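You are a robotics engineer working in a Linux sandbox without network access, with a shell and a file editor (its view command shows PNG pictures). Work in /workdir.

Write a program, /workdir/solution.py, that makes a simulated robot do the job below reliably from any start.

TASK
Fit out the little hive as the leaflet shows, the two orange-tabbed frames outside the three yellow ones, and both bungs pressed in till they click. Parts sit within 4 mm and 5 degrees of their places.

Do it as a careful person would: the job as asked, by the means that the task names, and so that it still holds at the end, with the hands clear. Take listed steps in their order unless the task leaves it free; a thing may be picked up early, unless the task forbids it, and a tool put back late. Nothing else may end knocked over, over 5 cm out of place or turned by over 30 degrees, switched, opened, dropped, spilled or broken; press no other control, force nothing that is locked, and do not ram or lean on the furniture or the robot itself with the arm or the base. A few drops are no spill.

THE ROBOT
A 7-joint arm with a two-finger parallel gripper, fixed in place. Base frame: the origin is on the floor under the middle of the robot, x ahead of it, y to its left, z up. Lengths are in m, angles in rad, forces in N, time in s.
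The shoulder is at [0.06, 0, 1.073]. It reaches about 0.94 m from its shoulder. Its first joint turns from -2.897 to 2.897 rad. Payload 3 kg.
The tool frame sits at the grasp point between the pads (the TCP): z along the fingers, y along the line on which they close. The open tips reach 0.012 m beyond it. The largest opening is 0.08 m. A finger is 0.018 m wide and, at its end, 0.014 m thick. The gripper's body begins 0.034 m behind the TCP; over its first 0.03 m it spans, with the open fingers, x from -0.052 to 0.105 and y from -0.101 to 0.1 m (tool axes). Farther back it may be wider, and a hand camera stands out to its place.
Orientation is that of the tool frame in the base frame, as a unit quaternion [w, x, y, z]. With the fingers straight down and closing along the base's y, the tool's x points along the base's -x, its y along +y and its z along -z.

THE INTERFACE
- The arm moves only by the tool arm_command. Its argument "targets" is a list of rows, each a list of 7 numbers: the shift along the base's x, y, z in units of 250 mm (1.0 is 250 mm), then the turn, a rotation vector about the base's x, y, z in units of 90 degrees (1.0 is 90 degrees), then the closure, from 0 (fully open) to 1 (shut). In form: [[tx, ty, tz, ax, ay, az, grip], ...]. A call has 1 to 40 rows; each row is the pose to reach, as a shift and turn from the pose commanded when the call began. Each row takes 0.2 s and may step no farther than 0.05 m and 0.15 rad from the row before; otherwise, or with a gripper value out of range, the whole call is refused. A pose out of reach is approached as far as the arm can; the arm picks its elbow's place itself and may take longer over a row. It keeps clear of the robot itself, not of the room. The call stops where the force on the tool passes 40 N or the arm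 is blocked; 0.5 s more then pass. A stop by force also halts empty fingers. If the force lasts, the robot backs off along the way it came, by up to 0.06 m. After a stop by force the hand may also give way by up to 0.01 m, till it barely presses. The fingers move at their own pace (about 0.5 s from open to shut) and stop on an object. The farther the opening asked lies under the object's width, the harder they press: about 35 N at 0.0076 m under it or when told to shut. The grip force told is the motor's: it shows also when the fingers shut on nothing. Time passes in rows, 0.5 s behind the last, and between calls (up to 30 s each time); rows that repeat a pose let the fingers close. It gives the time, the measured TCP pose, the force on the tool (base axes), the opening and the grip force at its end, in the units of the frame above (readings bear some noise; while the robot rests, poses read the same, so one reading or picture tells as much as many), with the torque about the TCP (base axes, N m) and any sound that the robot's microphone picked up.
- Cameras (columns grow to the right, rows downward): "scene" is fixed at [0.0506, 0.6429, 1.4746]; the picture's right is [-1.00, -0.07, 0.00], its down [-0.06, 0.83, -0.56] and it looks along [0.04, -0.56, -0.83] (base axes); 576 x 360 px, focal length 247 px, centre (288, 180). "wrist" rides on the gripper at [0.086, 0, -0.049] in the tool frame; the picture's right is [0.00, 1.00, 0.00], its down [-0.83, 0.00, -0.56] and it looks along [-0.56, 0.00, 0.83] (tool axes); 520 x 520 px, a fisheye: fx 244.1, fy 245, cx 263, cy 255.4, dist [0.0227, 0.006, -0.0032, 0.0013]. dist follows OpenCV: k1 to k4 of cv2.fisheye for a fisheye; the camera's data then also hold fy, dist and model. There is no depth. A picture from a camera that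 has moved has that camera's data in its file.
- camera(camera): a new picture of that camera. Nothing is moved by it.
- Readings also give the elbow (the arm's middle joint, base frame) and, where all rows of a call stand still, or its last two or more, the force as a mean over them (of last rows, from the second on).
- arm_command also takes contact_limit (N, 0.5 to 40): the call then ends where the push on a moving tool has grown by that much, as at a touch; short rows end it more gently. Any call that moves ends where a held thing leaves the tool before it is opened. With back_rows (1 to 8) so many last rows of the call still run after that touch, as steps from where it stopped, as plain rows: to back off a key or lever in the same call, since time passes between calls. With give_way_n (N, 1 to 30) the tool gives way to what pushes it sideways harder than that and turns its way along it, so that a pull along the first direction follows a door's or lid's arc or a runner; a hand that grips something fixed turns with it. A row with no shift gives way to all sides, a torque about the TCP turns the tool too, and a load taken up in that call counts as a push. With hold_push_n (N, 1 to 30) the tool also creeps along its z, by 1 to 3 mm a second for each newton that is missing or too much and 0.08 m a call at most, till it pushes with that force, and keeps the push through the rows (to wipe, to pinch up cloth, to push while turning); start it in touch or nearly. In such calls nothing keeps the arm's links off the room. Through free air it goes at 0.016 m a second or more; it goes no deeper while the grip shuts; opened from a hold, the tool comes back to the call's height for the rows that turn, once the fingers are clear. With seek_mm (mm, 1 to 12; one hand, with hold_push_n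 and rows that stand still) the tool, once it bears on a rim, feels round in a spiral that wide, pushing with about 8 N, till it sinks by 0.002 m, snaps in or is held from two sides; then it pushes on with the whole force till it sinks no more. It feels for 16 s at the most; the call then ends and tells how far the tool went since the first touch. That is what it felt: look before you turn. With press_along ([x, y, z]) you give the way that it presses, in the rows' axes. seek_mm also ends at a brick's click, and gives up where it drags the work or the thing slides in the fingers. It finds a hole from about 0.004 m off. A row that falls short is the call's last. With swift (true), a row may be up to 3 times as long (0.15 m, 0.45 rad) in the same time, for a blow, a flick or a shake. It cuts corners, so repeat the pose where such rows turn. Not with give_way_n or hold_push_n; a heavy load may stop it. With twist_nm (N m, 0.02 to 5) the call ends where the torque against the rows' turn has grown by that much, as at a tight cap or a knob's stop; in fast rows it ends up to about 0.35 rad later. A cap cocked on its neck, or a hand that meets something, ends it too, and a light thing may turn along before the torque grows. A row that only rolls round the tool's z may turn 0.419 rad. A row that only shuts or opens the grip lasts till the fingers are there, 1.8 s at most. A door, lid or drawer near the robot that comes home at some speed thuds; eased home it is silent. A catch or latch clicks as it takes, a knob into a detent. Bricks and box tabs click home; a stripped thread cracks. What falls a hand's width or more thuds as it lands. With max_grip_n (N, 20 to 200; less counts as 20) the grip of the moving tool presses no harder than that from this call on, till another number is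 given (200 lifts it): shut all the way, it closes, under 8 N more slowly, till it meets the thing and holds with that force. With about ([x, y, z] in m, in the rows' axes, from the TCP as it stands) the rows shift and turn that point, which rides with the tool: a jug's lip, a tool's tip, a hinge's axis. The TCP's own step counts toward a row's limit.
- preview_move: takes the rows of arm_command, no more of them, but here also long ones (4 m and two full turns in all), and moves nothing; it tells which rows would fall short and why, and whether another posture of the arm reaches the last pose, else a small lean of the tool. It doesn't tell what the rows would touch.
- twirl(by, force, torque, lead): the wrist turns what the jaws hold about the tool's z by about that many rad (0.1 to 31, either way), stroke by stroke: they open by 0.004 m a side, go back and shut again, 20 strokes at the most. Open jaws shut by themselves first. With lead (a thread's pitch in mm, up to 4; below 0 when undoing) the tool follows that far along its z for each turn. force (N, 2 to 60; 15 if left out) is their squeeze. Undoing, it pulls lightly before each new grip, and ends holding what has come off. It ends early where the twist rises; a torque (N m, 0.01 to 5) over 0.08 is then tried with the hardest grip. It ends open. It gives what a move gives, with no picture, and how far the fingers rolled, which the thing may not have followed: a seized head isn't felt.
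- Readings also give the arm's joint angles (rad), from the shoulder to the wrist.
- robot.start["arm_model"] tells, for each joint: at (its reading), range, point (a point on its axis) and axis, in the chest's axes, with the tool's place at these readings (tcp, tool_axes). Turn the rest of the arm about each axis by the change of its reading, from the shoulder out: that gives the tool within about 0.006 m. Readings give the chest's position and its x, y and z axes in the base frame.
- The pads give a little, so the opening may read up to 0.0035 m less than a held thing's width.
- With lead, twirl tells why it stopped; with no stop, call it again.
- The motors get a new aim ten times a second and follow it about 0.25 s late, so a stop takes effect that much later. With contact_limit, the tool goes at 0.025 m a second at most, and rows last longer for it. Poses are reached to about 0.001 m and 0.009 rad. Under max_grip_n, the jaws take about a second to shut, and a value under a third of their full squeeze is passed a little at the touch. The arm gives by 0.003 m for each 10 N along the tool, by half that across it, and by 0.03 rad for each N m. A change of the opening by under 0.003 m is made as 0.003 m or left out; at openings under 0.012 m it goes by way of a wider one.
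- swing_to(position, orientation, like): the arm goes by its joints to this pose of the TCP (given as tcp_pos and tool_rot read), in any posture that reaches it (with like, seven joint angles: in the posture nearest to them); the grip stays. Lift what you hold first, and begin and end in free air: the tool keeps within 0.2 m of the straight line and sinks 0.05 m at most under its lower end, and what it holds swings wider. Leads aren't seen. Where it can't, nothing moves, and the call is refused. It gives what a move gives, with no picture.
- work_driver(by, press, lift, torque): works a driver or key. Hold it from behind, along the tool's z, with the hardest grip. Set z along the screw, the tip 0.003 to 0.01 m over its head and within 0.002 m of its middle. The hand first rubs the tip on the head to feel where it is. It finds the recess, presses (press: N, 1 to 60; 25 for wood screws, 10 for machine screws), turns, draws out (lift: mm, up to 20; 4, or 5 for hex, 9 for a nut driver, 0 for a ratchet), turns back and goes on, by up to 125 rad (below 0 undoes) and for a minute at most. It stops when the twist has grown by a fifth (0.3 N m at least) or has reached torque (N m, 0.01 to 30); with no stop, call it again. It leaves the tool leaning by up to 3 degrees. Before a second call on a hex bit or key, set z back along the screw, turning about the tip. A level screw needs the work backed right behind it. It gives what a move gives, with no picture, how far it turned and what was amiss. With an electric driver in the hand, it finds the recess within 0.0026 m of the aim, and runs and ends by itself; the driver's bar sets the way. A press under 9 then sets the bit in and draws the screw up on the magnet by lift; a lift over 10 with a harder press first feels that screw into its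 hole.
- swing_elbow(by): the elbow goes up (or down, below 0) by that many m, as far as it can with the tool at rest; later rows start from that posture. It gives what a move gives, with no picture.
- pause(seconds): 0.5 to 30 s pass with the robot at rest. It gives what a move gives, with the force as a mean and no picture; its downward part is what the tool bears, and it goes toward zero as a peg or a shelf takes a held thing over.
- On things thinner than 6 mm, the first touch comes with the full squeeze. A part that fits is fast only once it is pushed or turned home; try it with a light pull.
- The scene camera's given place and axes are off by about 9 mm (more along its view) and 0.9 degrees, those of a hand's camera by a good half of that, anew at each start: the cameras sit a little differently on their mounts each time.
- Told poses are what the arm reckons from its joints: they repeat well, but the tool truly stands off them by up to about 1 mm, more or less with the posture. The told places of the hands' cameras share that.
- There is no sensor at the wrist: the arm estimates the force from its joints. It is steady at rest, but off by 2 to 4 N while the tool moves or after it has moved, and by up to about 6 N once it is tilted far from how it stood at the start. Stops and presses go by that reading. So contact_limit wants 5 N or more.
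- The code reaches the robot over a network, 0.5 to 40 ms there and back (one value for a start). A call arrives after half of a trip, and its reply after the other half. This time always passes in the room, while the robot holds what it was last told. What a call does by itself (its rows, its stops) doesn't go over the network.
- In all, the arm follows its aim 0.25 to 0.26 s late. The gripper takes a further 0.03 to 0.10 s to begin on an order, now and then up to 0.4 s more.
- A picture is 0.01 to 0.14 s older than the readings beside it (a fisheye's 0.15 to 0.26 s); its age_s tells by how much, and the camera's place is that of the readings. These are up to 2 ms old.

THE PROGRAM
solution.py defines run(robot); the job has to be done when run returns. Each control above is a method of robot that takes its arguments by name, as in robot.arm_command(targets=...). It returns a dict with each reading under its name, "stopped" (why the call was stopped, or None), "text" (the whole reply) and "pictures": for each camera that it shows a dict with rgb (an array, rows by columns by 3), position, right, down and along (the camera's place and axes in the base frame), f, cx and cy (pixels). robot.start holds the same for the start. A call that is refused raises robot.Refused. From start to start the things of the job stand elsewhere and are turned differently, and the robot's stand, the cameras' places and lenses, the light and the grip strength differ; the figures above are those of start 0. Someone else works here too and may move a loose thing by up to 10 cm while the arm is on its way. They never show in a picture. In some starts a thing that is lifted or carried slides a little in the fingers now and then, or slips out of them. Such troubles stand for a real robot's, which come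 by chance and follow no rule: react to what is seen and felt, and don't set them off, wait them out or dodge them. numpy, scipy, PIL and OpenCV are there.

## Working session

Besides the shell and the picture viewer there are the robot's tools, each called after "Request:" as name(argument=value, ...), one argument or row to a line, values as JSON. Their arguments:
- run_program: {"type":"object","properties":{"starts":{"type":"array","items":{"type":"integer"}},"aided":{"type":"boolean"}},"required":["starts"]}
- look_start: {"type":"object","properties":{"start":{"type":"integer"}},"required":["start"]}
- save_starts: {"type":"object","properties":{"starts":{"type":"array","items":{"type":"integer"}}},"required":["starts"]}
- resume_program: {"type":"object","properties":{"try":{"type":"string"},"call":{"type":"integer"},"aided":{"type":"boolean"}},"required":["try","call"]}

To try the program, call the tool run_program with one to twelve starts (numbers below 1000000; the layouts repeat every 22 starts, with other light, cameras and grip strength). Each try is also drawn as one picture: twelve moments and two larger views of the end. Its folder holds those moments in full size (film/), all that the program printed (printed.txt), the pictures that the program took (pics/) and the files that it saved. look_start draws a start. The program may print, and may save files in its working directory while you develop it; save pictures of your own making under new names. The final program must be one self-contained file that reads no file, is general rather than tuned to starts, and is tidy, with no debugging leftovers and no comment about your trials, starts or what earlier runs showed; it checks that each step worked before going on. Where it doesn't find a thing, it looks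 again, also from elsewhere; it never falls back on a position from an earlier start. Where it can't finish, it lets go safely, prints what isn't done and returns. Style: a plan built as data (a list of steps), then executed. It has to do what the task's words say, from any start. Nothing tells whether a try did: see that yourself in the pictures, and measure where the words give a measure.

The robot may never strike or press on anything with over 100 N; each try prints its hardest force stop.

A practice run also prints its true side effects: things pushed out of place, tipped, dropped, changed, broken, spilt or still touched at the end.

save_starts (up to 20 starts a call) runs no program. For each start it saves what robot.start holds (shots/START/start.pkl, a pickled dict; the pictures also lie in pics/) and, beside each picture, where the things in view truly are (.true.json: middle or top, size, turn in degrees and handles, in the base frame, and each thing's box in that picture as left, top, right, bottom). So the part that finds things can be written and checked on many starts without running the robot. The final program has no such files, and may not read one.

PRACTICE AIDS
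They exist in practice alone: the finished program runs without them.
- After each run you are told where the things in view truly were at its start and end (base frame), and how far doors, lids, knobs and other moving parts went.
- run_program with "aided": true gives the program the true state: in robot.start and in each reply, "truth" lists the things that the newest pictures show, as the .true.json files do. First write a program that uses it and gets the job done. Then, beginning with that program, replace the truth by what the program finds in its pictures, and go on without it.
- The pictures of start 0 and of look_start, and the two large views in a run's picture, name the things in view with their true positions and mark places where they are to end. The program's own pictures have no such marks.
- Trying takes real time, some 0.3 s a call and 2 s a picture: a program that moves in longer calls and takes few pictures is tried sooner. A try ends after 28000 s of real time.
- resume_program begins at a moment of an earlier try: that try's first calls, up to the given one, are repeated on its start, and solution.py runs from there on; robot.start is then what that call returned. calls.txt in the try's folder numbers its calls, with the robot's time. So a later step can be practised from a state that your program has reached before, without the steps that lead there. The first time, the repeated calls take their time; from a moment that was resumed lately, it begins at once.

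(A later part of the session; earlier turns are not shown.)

View /workdir/dev/m.png

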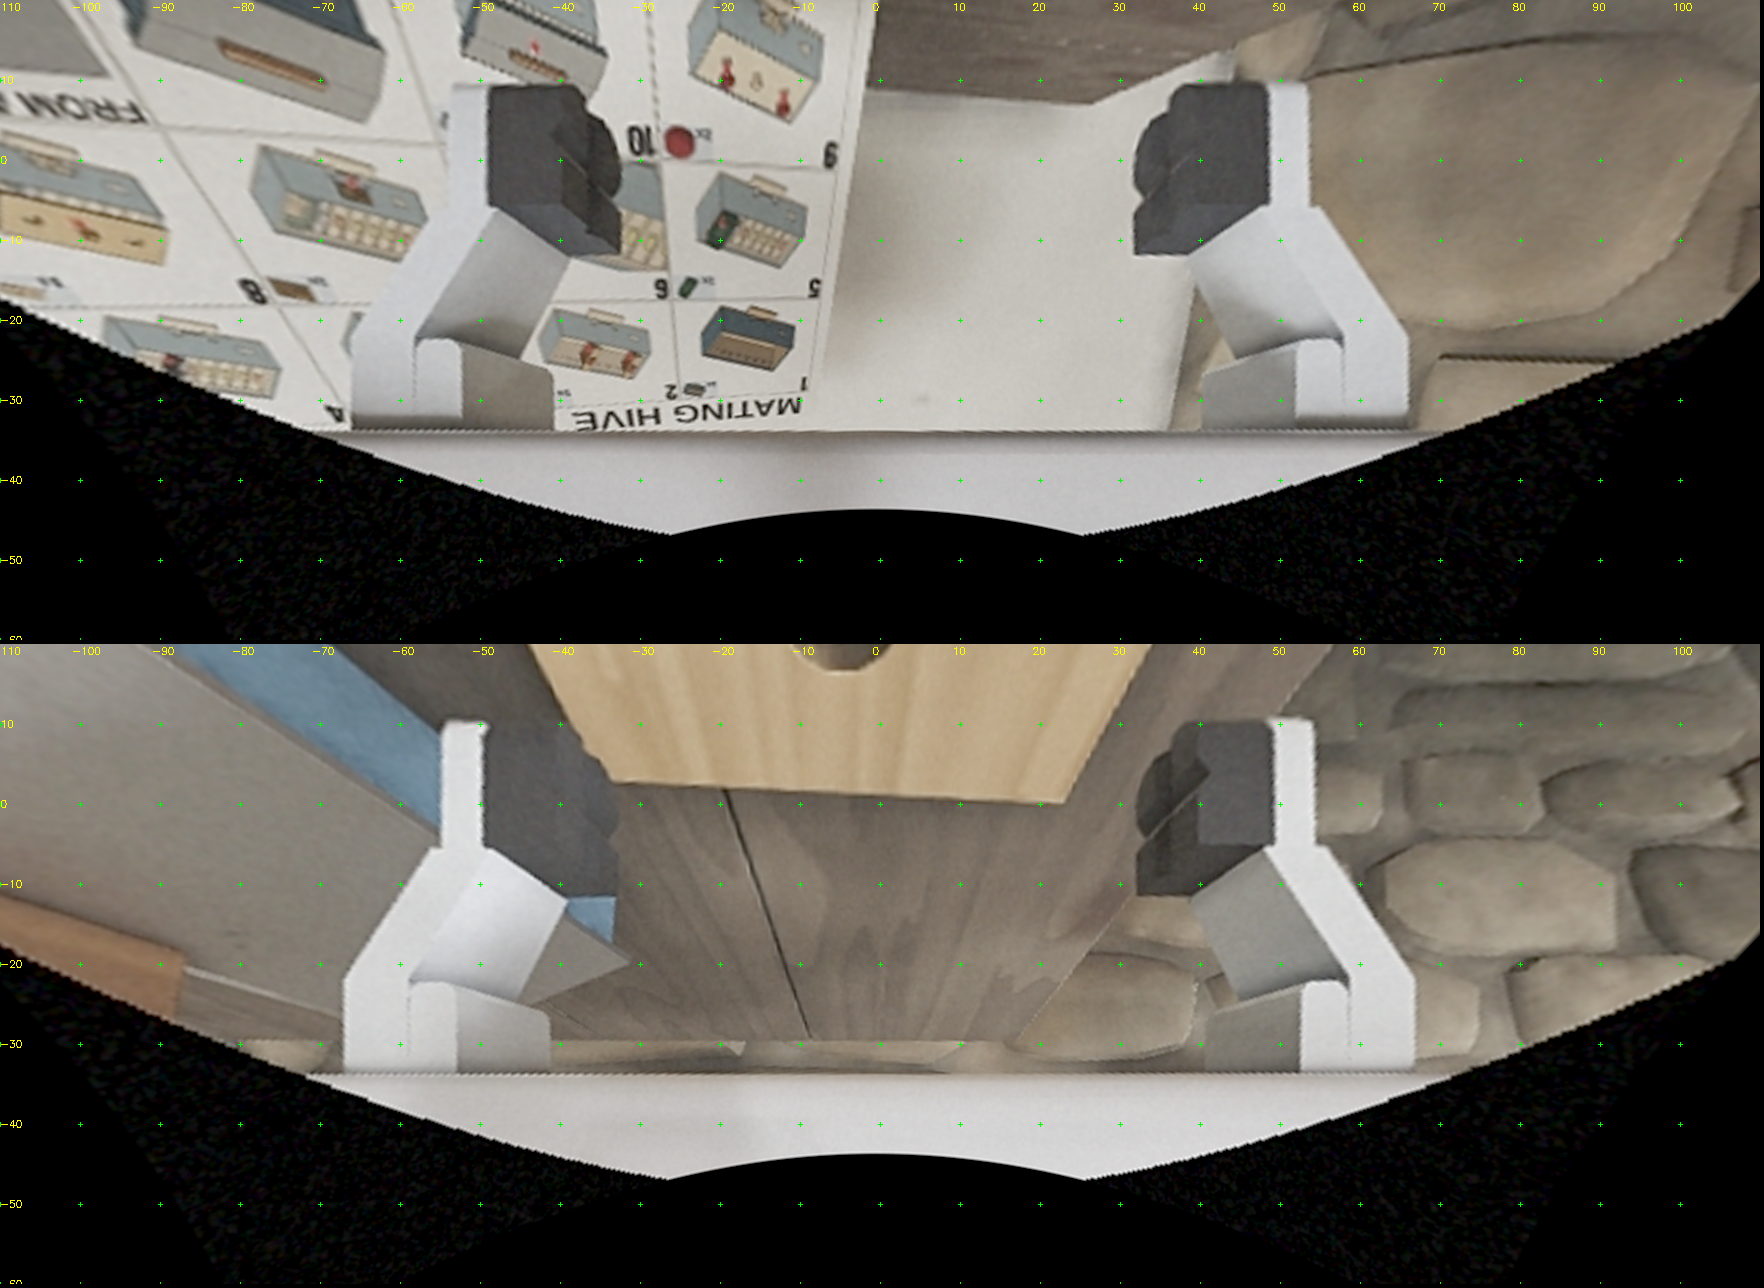

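Request:
run_program(
  starts=[0,1,2,3,5,6,7,8,9,10,11],
  aided=true,
)

```text
start 0: the program ran to its end; ended at 27 s after 20 calls; force stops 0; side effects: none; picture: runs/009_start0/film.png
truly, at the start (base frame, m): hive box middle [0.759, 0.25, 0.805], turned -3.0 degrees; full comb frame middle [0.755, -0.074, 0.797], turned -90.0 degrees; wax sheet frame middle [0.755, 0.04, 0.797], turned -90.0 degrees; wax sheet frame middle [0.755, -0.036, 0.797], turned -90.0 degrees; wax sheet frame middle [0.755, -0.15, 0.797], turned -90.0 degrees; full comb frame middle [0.755, -0.112, 0.797], turned -90.0 degrees; queen excluder grid middle [0.755, 0.002, 0.794], turned -90.0 degrees; green feeder middle [0.619, 0.045, 0.766], turned -127.0 degrees; cork float middle [0.569, -0.111, 0.763], turned 32.0 degrees; entrance gate middle [0.524, 0.234, 0.752], turned 4.0 degrees; crown board middle [0.576, 0.543, 0.754], turned -103.0 degrees; hive roof middle [0.779, 0.512, 0.777], turned -96.0 degrees; red bung middle [0.586, 0.234, 0.751], turned -172.0 degrees; red bung middle [0.542, 0.32, 0.751], turned 178.0 degrees
truly, at the end (base frame, m): hive box middle [0.759, 0.25, 0.805], turned -3.0 degrees; green feeder middle [0.619, 0.045, 0.766], turned -127.0 degrees; cork float middle [0.569, -0.111, 0.763], turned 32.0 degrees; entrance gate middle [0.524, 0.234, 0.752], turned 4.0 degrees; crown board middle [0.576, 0.543, 0.754], turned -103.0 degrees; hive roof middle [0.779, 0.512, 0.777], turned -96.0 degrees; red bung middle [0.586, 0.234, 0.751], turned -172.0 degrees; red bung middle [0.542, 0.32, 0.751], turned 178.0 degrees
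[0.518, 0.192, -0.024, 2.142, -0.218, 0.585, 0.661]

start 1: the program ran to its end; ended at 29 s after 20 calls; force stops 0; side effects: none; picture: runs/009_start1/film.png
truly, at the start (base frame, m): hive box middle [0.711, 0.224, 0.805], turned -88.0 degrees; full comb frame middle [0.705, -0.124, 0.797], turned -90.0 degrees; wax sheet frame middle [0.705, -0.01, 0.797], turned -90.0 degrees; wax sheet frame middle [0.705, -0.086, 0.797], turned -90.0 degrees; wax sheet frame middle [0.705, -0.2, 0.797], turned -90.0 degrees; full comb frame middle [0.705, -0.162, 0.797], turned -90.0 degrees; queen excluder grid middle [0.705, -0.048, 0.794], turned -90.0 degrees; green feeder middle [0.525, -0.04, 0.766], turned -90.0 degrees; cork float middle [0.582, -0.214, 0.763], turned 106.0 degrees; entrance gate middle [0.557, 0.034, 0.752], turned -26.0 degrees; crown board middle [0.516, 0.54, 0.754], turned -82.0 degrees; hive roof middle [0.703, 0.519, 0.777], turned -87.0 degrees; red bung middle [0.478, 0.221, 0.751], turned 95.0 degrees; red bung middle [0.675, 0.042, 0.751], turned -69.0 degrees
truly, at the end (base frame, m): hive box middle [0.711, 0.224, 0.805], turned -88.0 degrees; full comb frame middle [0.705, -0.124, 0.797], turned -90.0 degrees; wax sheet frame middle [0.705, -0.01, 0.797], turned -90.0 degrees; wax sheet frame middle [0.705, -0.086, 0.797], turned -90.0 degrees; wax sheet frame middle [0.705, -0.2, 0.797], turned -90.0 degrees; full comb frame middle [0.705, -0.162, 0.797], turned -90.0 degrees; queen excluder grid middle [0.705, -0.048, 0.794], turned -90.0 degrees; green feeder middle [0.525, -0.04, 0.766], turned -90.0 degrees; cork float middle [0.582, -0.214, 0.763], turned 106.0 degrees; entrance gate middle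 [0.557, 0.034, 0.752], turned -26.0 degrees; crown board middle [0.516, 0.54, 0.754], turned -82.0 degrees; hive roof middle [0.703, 0.519, 0.777], turned -87.0 degrees; red bung middle [0.478, 0.221, 0.751], turned 95.0 degrees; red bung middle [0.675, 0.042, 0.751], turned -69.0 degrees
[0.852, 0.204, -0.361, 2.145, -0.103, 0.579, 0.585]

start 2: the program ran to its end; ended at 28 s after 20 calls; force stops 0; side effects: none; picture: runs/009_start2/film.png
truly, at the start (base frame, m): hive box middle [0.78, 0.138, 0.805], turned 30.0 degrees; full comb frame middle [0.805, -0.174, 0.797], turned -90.0 degrees; wax sheet frame middle [0.805, -0.06, 0.797], turned -90.0 degrees; wax sheet frame middle [0.805, -0.136, 0.797], turned -90.0 degrees; wax sheet frame middle [0.805, -0.25, 0.797], turned -90.0 degrees; full comb frame middle [0.805, -0.212, 0.797], turned -90.0 degrees; queen excluder grid middle [0.805, -0.098, 0.794], turned -90.0 degrees; green feeder middle [0.635, -0.081, 0.766], turned 153.0 degrees; cork float middle [0.679, -0.246, 0.763], turned 30.0 degrees; entrance gate middle [0.573, 0.249, 0.752], turned 166.0 degrees; crown board middle [0.599, 0.505, 0.754], turned -89.0 degrees; hive roof middle [0.806, 0.483, 0.777], turned -102.0 degrees; red bung middle [0.541, -0.023, 0.751], turned 3.0 degrees; red bung middle [0.579, -0.192, 0.751], turned -128.0 degrees
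truly, at the end (base frame, m): hive box middle [0.78, 0.138, 0.805], turned 30.0 degrees; full comb frame middle [0.805, -0.174, 0.797], turned -90.0 degrees; wax sheet frame middle [0.805, -0.06, 0.797], turned -90.0 degrees; wax sheet frame middle [0.805, -0.136, 0.797], turned -90.0 degrees; wax sheet frame middle [0.805, -0.25, 0.797], turned -90.0 degrees; full comb frame middle [0.805, -0.212, 0.797], turned -90.0 degrees; queen excluder grid middle [0.805, -0.098, 0.794], turned -90.0 degrees; green feeder middle [0.635, -0.081, 0.766], turned 153.0 degrees; cork float middle [0.679, -0.246, 0.763], turned 30.0 degrees; entrance gate middle [0.573, 0.249, 0.752], turned 166.0 degrees; crown board middle [0.599, 0.505, 0.754], turned -89.0 degrees; hive roof middle [0.806, 0.483, 0.777], turned -102.0 degrees; red bung middle [0.541, -0.023, 0.751], turned 3.0 degrees; red bung middle [0.579, -0.192, 0.751], turned -128.0 degrees
[0.805, 0.202, -0.314, 2.138, -0.11, 0.586, 0.585]

start 3: the program ran to its end; ended at 26 s after 20 calls; force stops 0; side effects: none; picture: runs/009_start3/film.png
truly, at the start (base frame, m): hive box middle [0.751, 0.115, 0.805], turned 8.0 degrees; full comb frame middle [0.755, -0.174, 0.797], turned -90.0 degrees; wax sheet frame middle [0.755, -0.06, 0.797], turned -90.0 degrees; wax sheet frame middle [0.755, -0.136, 0.797], turned -90.0 degrees; wax sheet frame middle [0.755, -0.25, 0.797], turned -90.0 degrees; full comb frame middle [0.755, -0.212, 0.797], turned -90.0 degrees; queen excluder grid middle [0.755, -0.098, 0.794], turned -90.0 degrees; green feeder middle [0.63, -0.141, 0.766], turned 35.0 degrees; cork float middle [0.535, -0.27, 0.763], turned -157.0 degrees; entrance gate middle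 [0.539, 0.174, 0.752], turned -11.0 degrees; crown board middle [0.555, 0.471, 0.754], turned 77.0 degrees; hive roof middle [0.746, 0.448, 0.777], turned -91.0 degrees; red bung middle [0.482, 0.064, 0.751], turned -96.0 degrees; red bung middle [0.532, -0.025, 0.751], turned -148.0 degrees
truly, at the end (base frame, m): hive box middle [0.751, 0.115, 0.805], turned 8.0 degrees; full comb frame middle [0.755, -0.174, 0.797], turned -90.0 degrees; wax sheet frame middle [0.755, -0.06, 0.797], turned -90.0 degrees; wax sheet frame middle [0.755, -0.136, 0.797], turned -90.0 degrees; wax sheet frame middle [0.755, -0.25, 0.797], turned -90.0 degrees; full comb frame middle [0.755, -0.212, 0.797], turned -90.0 degrees; queen excluder grid middle [0.755, -0.098, 0.794], turned -90.0 degrees; green feeder middle [0.63, -0.141, 0.766], turned 35.0 degrees; cork float middle [0.535, -0.27, 0.763], turned -157.0 degrees; entrance gate middle [0.539, 0.174, 0.752], turned -11.0 degrees; crown board middle [0.555, 0.471, 0.754], turned 77.0 degrees; hive roof middle [0.746, 0.448, 0.777], turned -91.0 degrees; red bung middle [0.482, 0.064, 0.751], turned -96.0 degrees; red bung middle [0.532, -0.025, 0.751], turned -148.0 degrees
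[0.148, 0.204, 0.351, 2.138, -0.346, 0.602, 0.749]

start 5: the program ran to its end; ended at 29 s after 20 calls; force stops 0; side effects: none; picture: runs/009_start5/film.png
truly, at the start (base frame, m): hive box middle [0.673, 0.308, 0.805], turned -90.0 degrees; full comb frame middle [0.705, -0.024, 0.797], turned -90.0 degrees; wax sheet frame middle [0.705, 0.09, 0.797], turned -90.0 degrees; wax sheet frame middle [0.705, 0.014, 0.797], turned -90.0 degrees; wax sheet frame middle [0.705, -0.1, 0.797], turned -90.0 degrees; full comb frame middle [0.705, -0.062, 0.797], turned -90.0 degrees; queen excluder grid middle [0.705, 0.052, 0.794], turned -90.0 degrees; green feeder middle [0.572, -0.105, 0.766], turned -164.0 degrees; cork float middle [0.592, 0.117, 0.763], turned -144.0 degrees; entrance gate middle [0.517, 0.139, 0.749], turned -112.0 degrees; crown board middle [0.51, 0.597, 0.754], turned 83.0 degrees; hive roof middle [0.719, 0.619, 0.777], turned -97.0 degrees; red bung middle [0.471, 0.025, 0.751], turned -23.0 degrees; red bung middle [0.448, 0.298, 0.751], turned 22.0 degrees
truly, at the end (base frame, m): hive box middle [0.673, 0.308, 0.805], turned -90.0 degrees; full comb frame middle [0.705, -0.024, 0.797], turned -90.0 degrees; wax sheet frame middle [0.705, 0.09, 0.797], turned -90.0 degrees; wax sheet frame middle [0.705, 0.014, 0.797], turned -90.0 degrees; wax sheet frame middle [0.705, -0.1, 0.797], turned -90.0 degrees; full comb frame middle [0.705, -0.062, 0.797], turned -90.0 degrees; queen excluder grid middle [0.705, 0.052, 0.794], turned -90.0 degrees; green feeder middle [0.572, -0.105, 0.766], turned -164.0 degrees; cork float middle [0.592, 0.117, 0.763], turned -144.0 degrees; entrance gate middle [0.517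, 0.139, 0.749], turned -112.0 degrees; crown board middle [0.51, 0.597, 0.754], turned 83.0 degrees; hive roof middle [0.719, 0.619, 0.777], turned -97.0 degrees; red bung middle [0.471, 0.025, 0.751], turned -23.0 degrees; red bung middle [0.448, 0.298, 0.751], turned 22.0 degrees
[0.934, 0.215, -0.447, 2.143, -0.059, 0.574, 0.552]

start 6: the program ran to its end; ended at 27 s after 20 calls; force stops 0; side effects: none; picture: runs/009_start6/film.png
truly, at the start (base frame, m): hive box middle [0.695, 0.145, 0.805], turned -164.0 degrees; full comb frame middle [0.705, -0.124, 0.797], turned -90.0 degrees; wax sheet frame middle [0.705, -0.01, 0.797], turned -90.0 degrees; wax sheet frame middle [0.705, -0.086, 0.797], turned -90.0 degrees; wax sheet frame middle [0.705, -0.2, 0.797], turned -90.0 degrees; full comb frame middle [0.705, -0.162, 0.797], turned -90.0 degrees; queen excluder grid middle [0.705, -0.048, 0.794], turned -90.0 degrees; green feeder middle [0.533, -0.055, 0.766], turned -174.0 degrees; cork float middle [0.58, -0.19, 0.763], turned -42.0 degrees; entrance gate middle [0.441, 0.146, 0.752], turned -11.0 degrees; crown board middle [0.505, 0.589, 0.754], turned 89.0 degrees; hive roof middle [0.713, 0.496, 0.777], turned 74.0 degrees; red bung middle [0.49, 0.394, 0.751], turned -1.0 degrees; red bung middle [0.515, 0.342, 0.751], turned 4.0 degrees
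truly, at the end (base frame, m): hive box middle [0.695, 0.145, 0.805], turned -164.0 degrees; wax sheet frame middle [0.705, -0.01, 0.797], turned -90.0 degrees; queen excluder grid middle [0.705, -0.048, 0.794], turned -90.0 degrees; green feeder middle [0.533, -0.055, 0.766], turned -174.0 degrees; entrance gate middle [0.441, 0.146, 0.752], turned -11.0 degrees; crown board middle [0.505, 0.589, 0.754], turned 89.0 degrees; hive roof middle [0.713, 0.496, 0.777], turned 74.0 degrees; red bung middle [0.49, 0.394, 0.751], turned -1.0 degrees; red bung middle [0.515, 0.342, 0.751], turned 4.0 degrees
[0.449, 0.194, 0.045, 2.136, -0.234, 0.599, 0.674]

start 7: the program ran to its end; ended at 27 s after 20 calls; force stops 0; side effects: none; picture: runs/009_start7/film.png
truly, at the start (base frame, m): hive box middle [0.731, 0.205, 0.805], turned -83.0 degrees; full comb frame middle [0.705, -0.074, 0.797], turned -90.0 degrees; wax sheet frame middle [0.705, 0.04, 0.797], turned -90.0 degrees; wax sheet frame middle [0.705, -0.036, 0.797], turned -90.0 degrees; wax sheet frame middle [0.705, -0.15, 0.797], turned -90.0 degrees; full comb frame middle [0.705, -0.112, 0.797], turned -90.0 degrees; queen excluder grid middle [0.705, 0.002, 0.794], turned -90.0 degrees; green feeder middle [0.524, 0.063, 0.766], turned -88.0 degrees; cork float middle [0.537, -0.067, 0.763], turned 24.0 degrees; entrance gate middle [0.488, 0.15, 0.768], turned 84.0 degrees; crown board middle [0.548, 0.485, 0.754], turned -90.0 degrees; hive roof middle [0.745, 0.504, 0.777], turned -98.0 degrees; red bung middle [0.463, 0.304, 0.751], turned 44.0 degrees; red bung middle [0.453, -0.029, 0.751], turned -132.0 degrees
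truly, at the end (base frame, m): hive box middle [0.731, 0.205, 0.805], turned -83.0 degrees; full comb frame middle [0.705, -0.074, 0.797], turned -90.0 degrees; wax sheet frame middle [0.705, 0.04, 0.797], turned -90.0 degrees; wax sheet frame middle [0.705, -0.036, 0.797], turned -90.0 degrees; wax sheet frame middle [0.705, -0.15, 0.797], turned -90.0 degrees; full comb frame middle [0.705, -0.112, 0.797], turned -90.0 degrees; queen excluder grid middle [0.705, 0.002, 0.794], turned -90.0 degrees; green feeder middle [0.524, 0.063, 0.766], turned -88.0 degrees; cork float middle [0.537, -0.067, 0.763], turned 24.0 degrees; entrance gate middle [0.488, 0.15, 0.768], turned 84.0 degrees; crown board middle [0.548, 0.485, 0.754], turned -90.0 degrees; hive roof middle [0.745, 0.504, 0.777], turned -98.0 degrees; red bung middle [0.463, 0.304, 0.751], turned 44.0 degrees; red bung middle [0.453, -0.029, 0.751], turned -132.0 degrees
[0.152, 0.206, 0.349, 2.135, -0.337, 0.607, 0.744]

start 8: the program ran to its end; ended at 27 s after 20 calls; force stops 0; side effects: none; picture: runs/009_start8/film.png
truly, at the start (base frame, m): hive box middle [0.788, 0.199, 0.805], turned -88.0 degrees; full comb frame middle [0.755, -0.124, 0.797], turned -90.0 degrees; wax sheet frame middle [0.755, -0.01, 0.797], turned -90.0 degrees; wax sheet frame middle [0.755, -0.086, 0.797], turned -90.0 degrees; wax sheet frame middle [0.755, -0.2, 0.797], turned -90.0 degrees; full comb frame middle [0.755, -0.162, 0.797], turned -90.0 degrees; queen excluder grid middle [0.755, -0.048, 0.794], turned -90.0 degrees; green feeder middle [0.644, -0.185, 0.766], turned -177.0 degrees; cork float middle [0.874, -0.314, 0.763], turned 21.0 degrees; entrance gate middle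 [0.59, 0.131, 0.752], turned -127.0 degrees; crown board middle [0.536, 0.39, 0.754], turned 84.0 degrees; hive roof middle [0.72, 0.547, 0.777], turned -92.0 degrees; red bung middle [0.589, 0.024, 0.751], turned -83.0 degrees; red bung middle [0.598, -0.054, 0.751], turned -111.0 degrees
truly, at the end (base frame, m): hive box middle [0.788, 0.199, 0.805], turned -88.0 degrees; wax sheet frame middle [0.755, -0.01, 0.797], turned -90.0 degrees; wax sheet frame middle [0.755, -0.086, 0.797], turned -90.0 degrees; queen excluder grid middle [0.755, -0.048, 0.794], turned -90.0 degrees; green feeder middle [0.644, -0.185, 0.766], turned -177.0 degrees; entrance gate middle [0.59, 0.131, 0.752], turned -127.0 degrees; crown board middle [0.536, 0.39, 0.754], turned 84.0 degrees; hive roof middle [0.72, 0.547, 0.777], turned -92.0 degrees; red bung middle [0.589, 0.024, 0.751], turned -83.0 degrees; red bung middle [0.598, -0.054, 0.751], turned -111.0 degrees
[0.323, 0.195, 0.173, 2.136, -0.274, 0.597, 0.7]

start 9: the program ran to its end; ended at 29 s after 20 calls; force stops 0; side effects: none; picture: runs/009_start9/film.png
truly, at the start (base frame, m): hive box middle [0.716, 0.305, 0.805], turned 80.0 degrees; full comb frame middle [0.705, -0.024, 0.797], turned -90.0 degrees; wax sheet frame middle [0.705, 0.09, 0.797], turned -90.0 degrees; wax sheet frame middle [0.705, 0.014, 0.797], turned -90.0 degrees; wax sheet frame middle [0.705, -0.1, 0.797], turned -90.0 degrees; full comb frame middle [0.705, -0.062, 0.797], turned -90.0 degrees; queen excluder grid middle [0.705, 0.052, 0.794], turned -90.0 degrees; green feeder middle [0.528, 0.02, 0.766], turned -93.0 degrees; cork float middle [0.561, -0.092, 0.763], turned -165.0 degrees;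 entrance gate middle [0.51, 0.361, 0.752], turned -47.0 degrees; crown board middle [0.503, 0.571, 0.754], turned -86.0 degrees; hive roof middle [0.708, 0.617, 0.777], turned -78.0 degrees; red bung middle [0.565, 0.191, 0.751], turned -31.0 degrees; red bung middle [0.51, 0.118, 0.751], turned -80.0 degrees
truly, at the end (base frame, m): hive box middle [0.716, 0.305, 0.805], turned 80.0 degrees; full comb frame middle [0.705, -0.024, 0.797], turned -90.0 degrees; wax sheet frame middle [0.705, 0.09, 0.797], turned -90.0 degrees; wax sheet frame middle [0.705, 0.014, 0.797], turned -90.0 degrees; wax sheet frame middle [0.705, -0.1, 0.797], turned -90.0 degrees; full comb frame middle [0.705, -0.062, 0.797], turned -90.0 degrees; queen excluder grid middle [0.705, 0.052, 0.794], turned -90.0 degrees; green feeder middle [0.528, 0.02, 0.766], turned -93.0 degrees; cork float middle [0.561, -0.092, 0.763], turned -165.0 degrees; entrance gate middle [0.51, 0.361, 0.752], turned -47.0 degrees; crown board middle [0.503, 0.571, 0.754], turned -86.0 degrees; hive roof middle [0.708, 0.617, 0.777], turned -78.0 degrees; red bung middle [0.565, 0.191, 0.751], turned -31.0 degrees; red bung middle [0.51, 0.118, 0.751], turned -80.0 degrees
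[0.941, 0.209, -0.452, 2.149, -0.058, 0.572, 0.553]

start 10: the program ran to its end; ended at 29 s after 20 calls; force stops 0; side effects: none; picture: runs/009_start10/film.png
truly, at the start (base frame, m): hive box middle [0.687, 0.232, 0.805], turned -127.0 degrees; full comb frame middle [0.705, -0.074, 0.797], turned -90.0 degrees; wax sheet frame middle [0.705, 0.04, 0.797], turned -90.0 degrees; wax sheet frame middle [0.705, -0.036, 0.797], turned -90.0 degrees; wax sheet frame middle [0.705, -0.15, 0.797], turned -90.0 degrees; full comb frame middle [0.705, -0.112, 0.797], turned -90.0 degrees; queen excluder grid middle [0.705, 0.002, 0.794], turned -90.0 degrees; green feeder middle [0.513, 0.032, 0.766], turned 103.0 degrees; cork float middle [0.569, -0.07, 0.763], turned 33.0 degrees; entrance gate middle [0.432, 0.153, 0.752], turned 123.0 degrees; crown board middle [0.499, 0.544, 0.754], turned -89.0 degrees; hive roof middle [0.713, 0.55, 0.777], turned -81.0 degrees; red bung middle [0.503, 0.383, 0.751], turned -56.0 degrees; red bung middle [0.501, 0.315, 0.751], turned -105.0 degrees
truly, at the end (base frame, m): hive box middle [0.687, 0.232, 0.805], turned -127.0 degrees; full comb frame middle [0.705, -0.074, 0.797], turned -90.0 degrees; wax sheet frame middle [0.705, 0.04, 0.797], turned -90.0 degrees; wax sheet frame middle [0.705, -0.036, 0.797], turned -90.0 degrees; wax sheet frame middle [0.705, -0.15, 0.797], turned -90.0 degrees; full comb frame middle [0.705, -0.112, 0.797], turned -90.0 degrees; queen excluder grid middle [0.705, 0.002, 0.794], turned -90.0 degrees; green feeder middle [0.513, 0.032, 0.766], turned 103.0 degrees; cork float middle [0.569, -0.07, 0.763], turned 33.0 degrees; entrance gate middle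 [0.432, 0.153, 0.752], turned 123.0 degrees; crown board middle [0.499, 0.544, 0.754], turned -89.0 degrees; hive roof middle [0.713, 0.55, 0.777], turned -81.0 degrees; red bung middle [0.503, 0.383, 0.751], turned -56.0 degrees; red bung middle [0.501, 0.315, 0.751], turned -105.0 degrees
[0.953, 0.213, -0.466, 2.147, -0.063, 0.574, 0.555]

start 11: the program ran to its end; ended at 27 s after 20 calls; force stops 0; side effects: none; picture: runs/009_start11/film.png
truly, at the start (base frame, m): hive box middle [0.812, 0.218, 0.805], turned 8.0 degrees; full comb frame middle [0.805, -0.024, 0.797], turned -90.0 degrees; wax sheet frame middle [0.805, 0.09, 0.797], turned -90.0 degrees; wax sheet frame middle [0.805, 0.014, 0.797], turned -90.0 degrees; wax sheet frame middle [0.805, -0.1, 0.797], turned -90.0 degrees; full comb frame middle [0.805, -0.062, 0.797], turned -90.0 degrees; queen excluder grid middle [0.805, 0.052, 0.794], turned -90.0 degrees; green feeder middle [0.863, -0.196, 0.766], turned 116.0 degrees; cork float middle [0.609, -0.144, 0.763], turned 152.0 degrees; entrance gate middle [0.631, 0.057, 0.752], turned -140.0 degrees; crown board middle [0.602, 0.635, 0.754], turned -90.0 degrees; hive roof middle [0.777, 0.545, 0.777], turned -90.0 degrees; red bung middle [0.616, 0.325, 0.751], turned 52.0 degrees; red bung middle [0.586, 0.256, 0.751], turned -143.0 degrees
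truly, at the end (base frame, m): hive box middle [0.812, 0.218, 0.805], turned 8.0 degrees; full comb frame middle [0.805, -0.024, 0.797], turned -90.0 degrees; wax sheet frame middle [0.805, 0.09, 0.797], turned -90.0 degrees; wax sheet frame middle [0.805, 0.014, 0.797], turned -90.0 degrees; wax sheet frame middle [0.805, -0.1, 0.797], turned -90.0 degrees; full comb frame middle [0.805, -0.062, 0.797], turned -90.0 degrees; queen excluder grid middle [0.805, 0.052, 0.794], turned -90.0 degrees; green feeder middle [0.863, -0.196, 0.766], turned 116.0 degrees; cork float middle [0.609, -0.144, 0.763], turned 152.0 degrees; entrance gate middle [0.631, 0.057, 0.752], turned -140.0 degrees; crown board middle [0.602, 0.635, 0.754], turned -90.0 degrees; hive roof middle [0.777, 0.545, 0.777], turned -90.0 degrees; red bung middle [0.616, 0.325, 0.751], turned 52.0 degrees; red bung middle [0.586, 0.256, 0.751], turned -143.0 degrees
[0.262, 0.199, 0.234, 2.135, -0.288, 0.602, 0.705]
```

```bash
cd /workdir; ls; ls dev runs shots; cat solution.py; cat dev/base.py; cat dev/geo.py
```

```text
dev
pics
runs
shots
solution.py
start0
dev:
ba.py
base.py
cal006.npy
geo.py
kin.py
lay.py
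m.png
m2.png
meas.py
mont.py

runs:
002_start1
004_start4
005_start4
006_start4
007_start4
008_start4
009_start0
009_start1
009_start10
009_start11
009_start2
009_start3
009_start5
009_start6
009_start7
009_start8
009_start9

shots:
0
1
10
11
12
13
14
15
16
17
18
19
2
20
21
22
23
27
29
3
4
5
6
7
8
9
import numpy as np
from scipy.spatial.transform import Rotation as Rot
def q2R(q): return Rot.from_quat([q[1],q[2],q[3],q[0]])
DOWN=Rot.from_matrix(np.diag([-1.,1,-1]))
def down(yaw=0,pitch=0):
    return Rot.from_euler('z',yaw,degrees=True)*Rot.from_euler('y',-pitch,degrees=True)*DOWN
class Arm:
    def __init__(s,robot):
        s.r=robot; s.last=robot.start; s.g=0.0
    @property
    def p(s): return np.array(s.last['tcp_pos'])
    @property
    def R(s): return q2R(s.last['tool_rot'])
    def go(s,p=None,R=None,g=None,step=0.04,astep=0.13,hold=1,**kw):
        if g is not None: s.g=g
        p=s.p if p is None else np.array(p,float); R=s.R if R is None else R
        d=p-s.p; a=(R*s.R.inv()).as_rotvec()
        n=int(max(1,np.ceil(np.linalg.norm(d)/step),np.ceil(np.linalg.norm(a)/astep)))
        n=min(n,40-hold)
        rows=[[*(d*i/n/0.25),*(a*i/n/(np.pi/2)),s.g] for i in list(range(1,n+1))+[n]*hold]
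        s.last=s.r.arm_command(targets=[[float(x) for x in r] for r in rows],**kw)
        return s.last
    def camto(s,c,R):
        return s.go(np.array(c)-R.apply([0.086,0,-0.049]),R)
import json
def run(robot):
    a=Arm(robot); log=[]
    def shot(p,R):
        r=a.go(p,R,hold=2); c=robot.camera(camera='wrist')
        log.append({k:r[k] for k in ('tcp_pos','tool_rot','joint angles')}); log[-1]['truth']=c['truth']
    for p,yaw,pitch in (((0.60,-0.22,1.04),-20,-20),((0.64,0.0,1.04),0,-20),((0.56,0.10,1.0),-75,-15),((0.62,0.25,1.04),20,-20),((0.55,0.40,1.0),100,-15),((0.53,0.48,1.02),35,-10),((0.60,0.28,0.98),0,15)):
        shot(p,down(yaw,pitch))
    print([l['joint angles'] for l in log][-1])
    g=[t for l in log for t in l['truth'] if 'gate' in t['name']]
    g=np.array(g[-1]['centre']); az=np.degrees(np.arctan2(g[1],g[0]-0.06))
    for yaw in (0,80):
        R=down(az+yaw,-5); a.go((g[0],g[1],0.96),R); shot((g[0],g[1],0.90),R)
    json.dump(log,open('log.json','w'))
import numpy as np
from scipy.spatial.transform import Rotation as Rot
def q2R(q): return Rot.from_quat([q[1],q[2],q[3],q[0]])
DOWN=Rot.from_matrix(np.diag([-1.,1,-1]))
def down(yaw=0,pitch=0):
    return Rot.from_euler('z',yaw,degrees=True)*Rot.from_euler('y',-pitch,degrees=True)*DOWN
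class Arm:
    def __init__(s,robot):
        s.r=robot; s.last=robot.start; s.g=0.0
    @property
    def p(s): return np.array(s.last['tcp_pos'])
    @property
    def R(s): return q2R(s.last['tool_rot'])
    def go(s,p=None,R=None,g=None,step=0.04,astep=0.13,hold=1,**kw):
        if g is not None: s.g=g
        p=s.p if p is None else np.array(p,float); R=s.R if R is None else R
        d=p-s.p; a=(R*s.R.inv()).as_rotvec()
        n=int(max(1,np.ceil(np.linalg.norm(d)/step),np.ceil(np.linalg.norm(a)/astep)))
        n=min(n,40-hold)
        rows=[[*(d*i/n/0.25),*(a*i/n/(np.pi/2)),s.g] for i in list(range(1,n+1))+[n]*hold]
        s.last=s.r.arm_command(targets=[[float(x) for x in r] for r in rows],**kw)
        return s.last
    def camto(s,c,R):
        return s.go(np.array(c)-R.apply([0.086,0,-0.049]),R)
import json,pickle,numpy as np,cv2
from PIL import Image
def load(p):
    c=json.load(open(p+'.json')); c={k:(np.array(v) if isinstance(v,list) else v) for k,v in c.items()}
    c['rgb']=np.array(Image.open(p+'.png').convert('RGB')); return c
def Rm(c):
    R=np.array([c['right'],c['down'],c['along']]); u,s,vt=np.linalg.svd(R); return u@vt
def proj(c,P):
    P=np.asarray(P,float); q=(P-c['position'])@Rm(c).T
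    if c.get('model')=='fisheye':
        r=np.hypot(q[...,0],q[...,1])+1e-12; th=np.arctan2(r,q[...,2]); k=c['dist']; t2=th*th
        d=th*(1+t2*(k[0]+t2*(k[1]+t2*(k[2]+t2*k[3]))))/r
        return np.stack([c['f']*d*q[...,0]+c['cx'],c['fy']*d*q[...,1]+c['cy']],-1)
    return np.stack([c['f']*q[...,0]/q[...,2]+c['cx'],c['f']*q[...,1]/q[...,2]+c['cy']],-1)
def ray(c,uv):
    uv=np.asarray(uv,float); x=(uv[...,0]-c['cx'])/c['f']; y=(uv[...,1]-c['cy'])/c.get('fy',c['f'])
    if c.get('model')=='fisheye':
        rd=np.hypot(x,y)+1e-12; th=rd.copy(); k=c['dist']
        for _ in range(10):
            t2=th*th; th=rd/(1+t2*(k[0]+t2*(k[1]+t2*(k[2]+t2*k[3]))))
        d=np.stack([np.sin(th)*x/rd,np.sin(th)*y/rd,np.cos(th)],-1)
    else:
        d=np.stack([x,y,np.ones_like(x)],-1); d/=np.linalg.norm(d,axis=-1,keepdims=True)
    return d@Rm(c)
def onz(c,uv,z):
    d=ray(c,uv); return c['position']+d*((z-c['position'][2])/d[...,2])[...,None]
def tri(obs):
    A=np.zeros((3,3));b=np.zeros(3)
    for c,uv in obs:
        d=ray(c,uv);M=np.eye(3)-np.outer(d,d);A+=M;b+=M@c['position']
    return np.linalg.solve(A,b)
def plane(c,o,u,v,w,h,res):
    """picture of the plane through o; u right, v down; w,h size in m"""
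    a=(np.arange(int(w/res))+.5)*res-w/2;b=(np.arange(int(h/res))+.5)*res-h/2
    P=np.asarray(o)+a[None,:,None]*np.asarray(u)+b[:,None,None]*np.asarray(v)
    m=proj(c,P).astype(np.float32)
    return cv2.remap(c['rgb'],m[...,0],m[...,1],cv2.INTER_CUBIC)
def pin(c,target,fov_m,n=800,up=(0,0,1)):
    """pinhole view from the camera toward target"""
    d=np.asarray(target)-c['position'];L=np.linalg.norm(d);d/=L
    u=np.cross(d,up);u/=np.linalg.norm(u);v=np.cross(d,u)
    return plane(c,target,u,v,fov_m,fov_m,fov_m/n)
```

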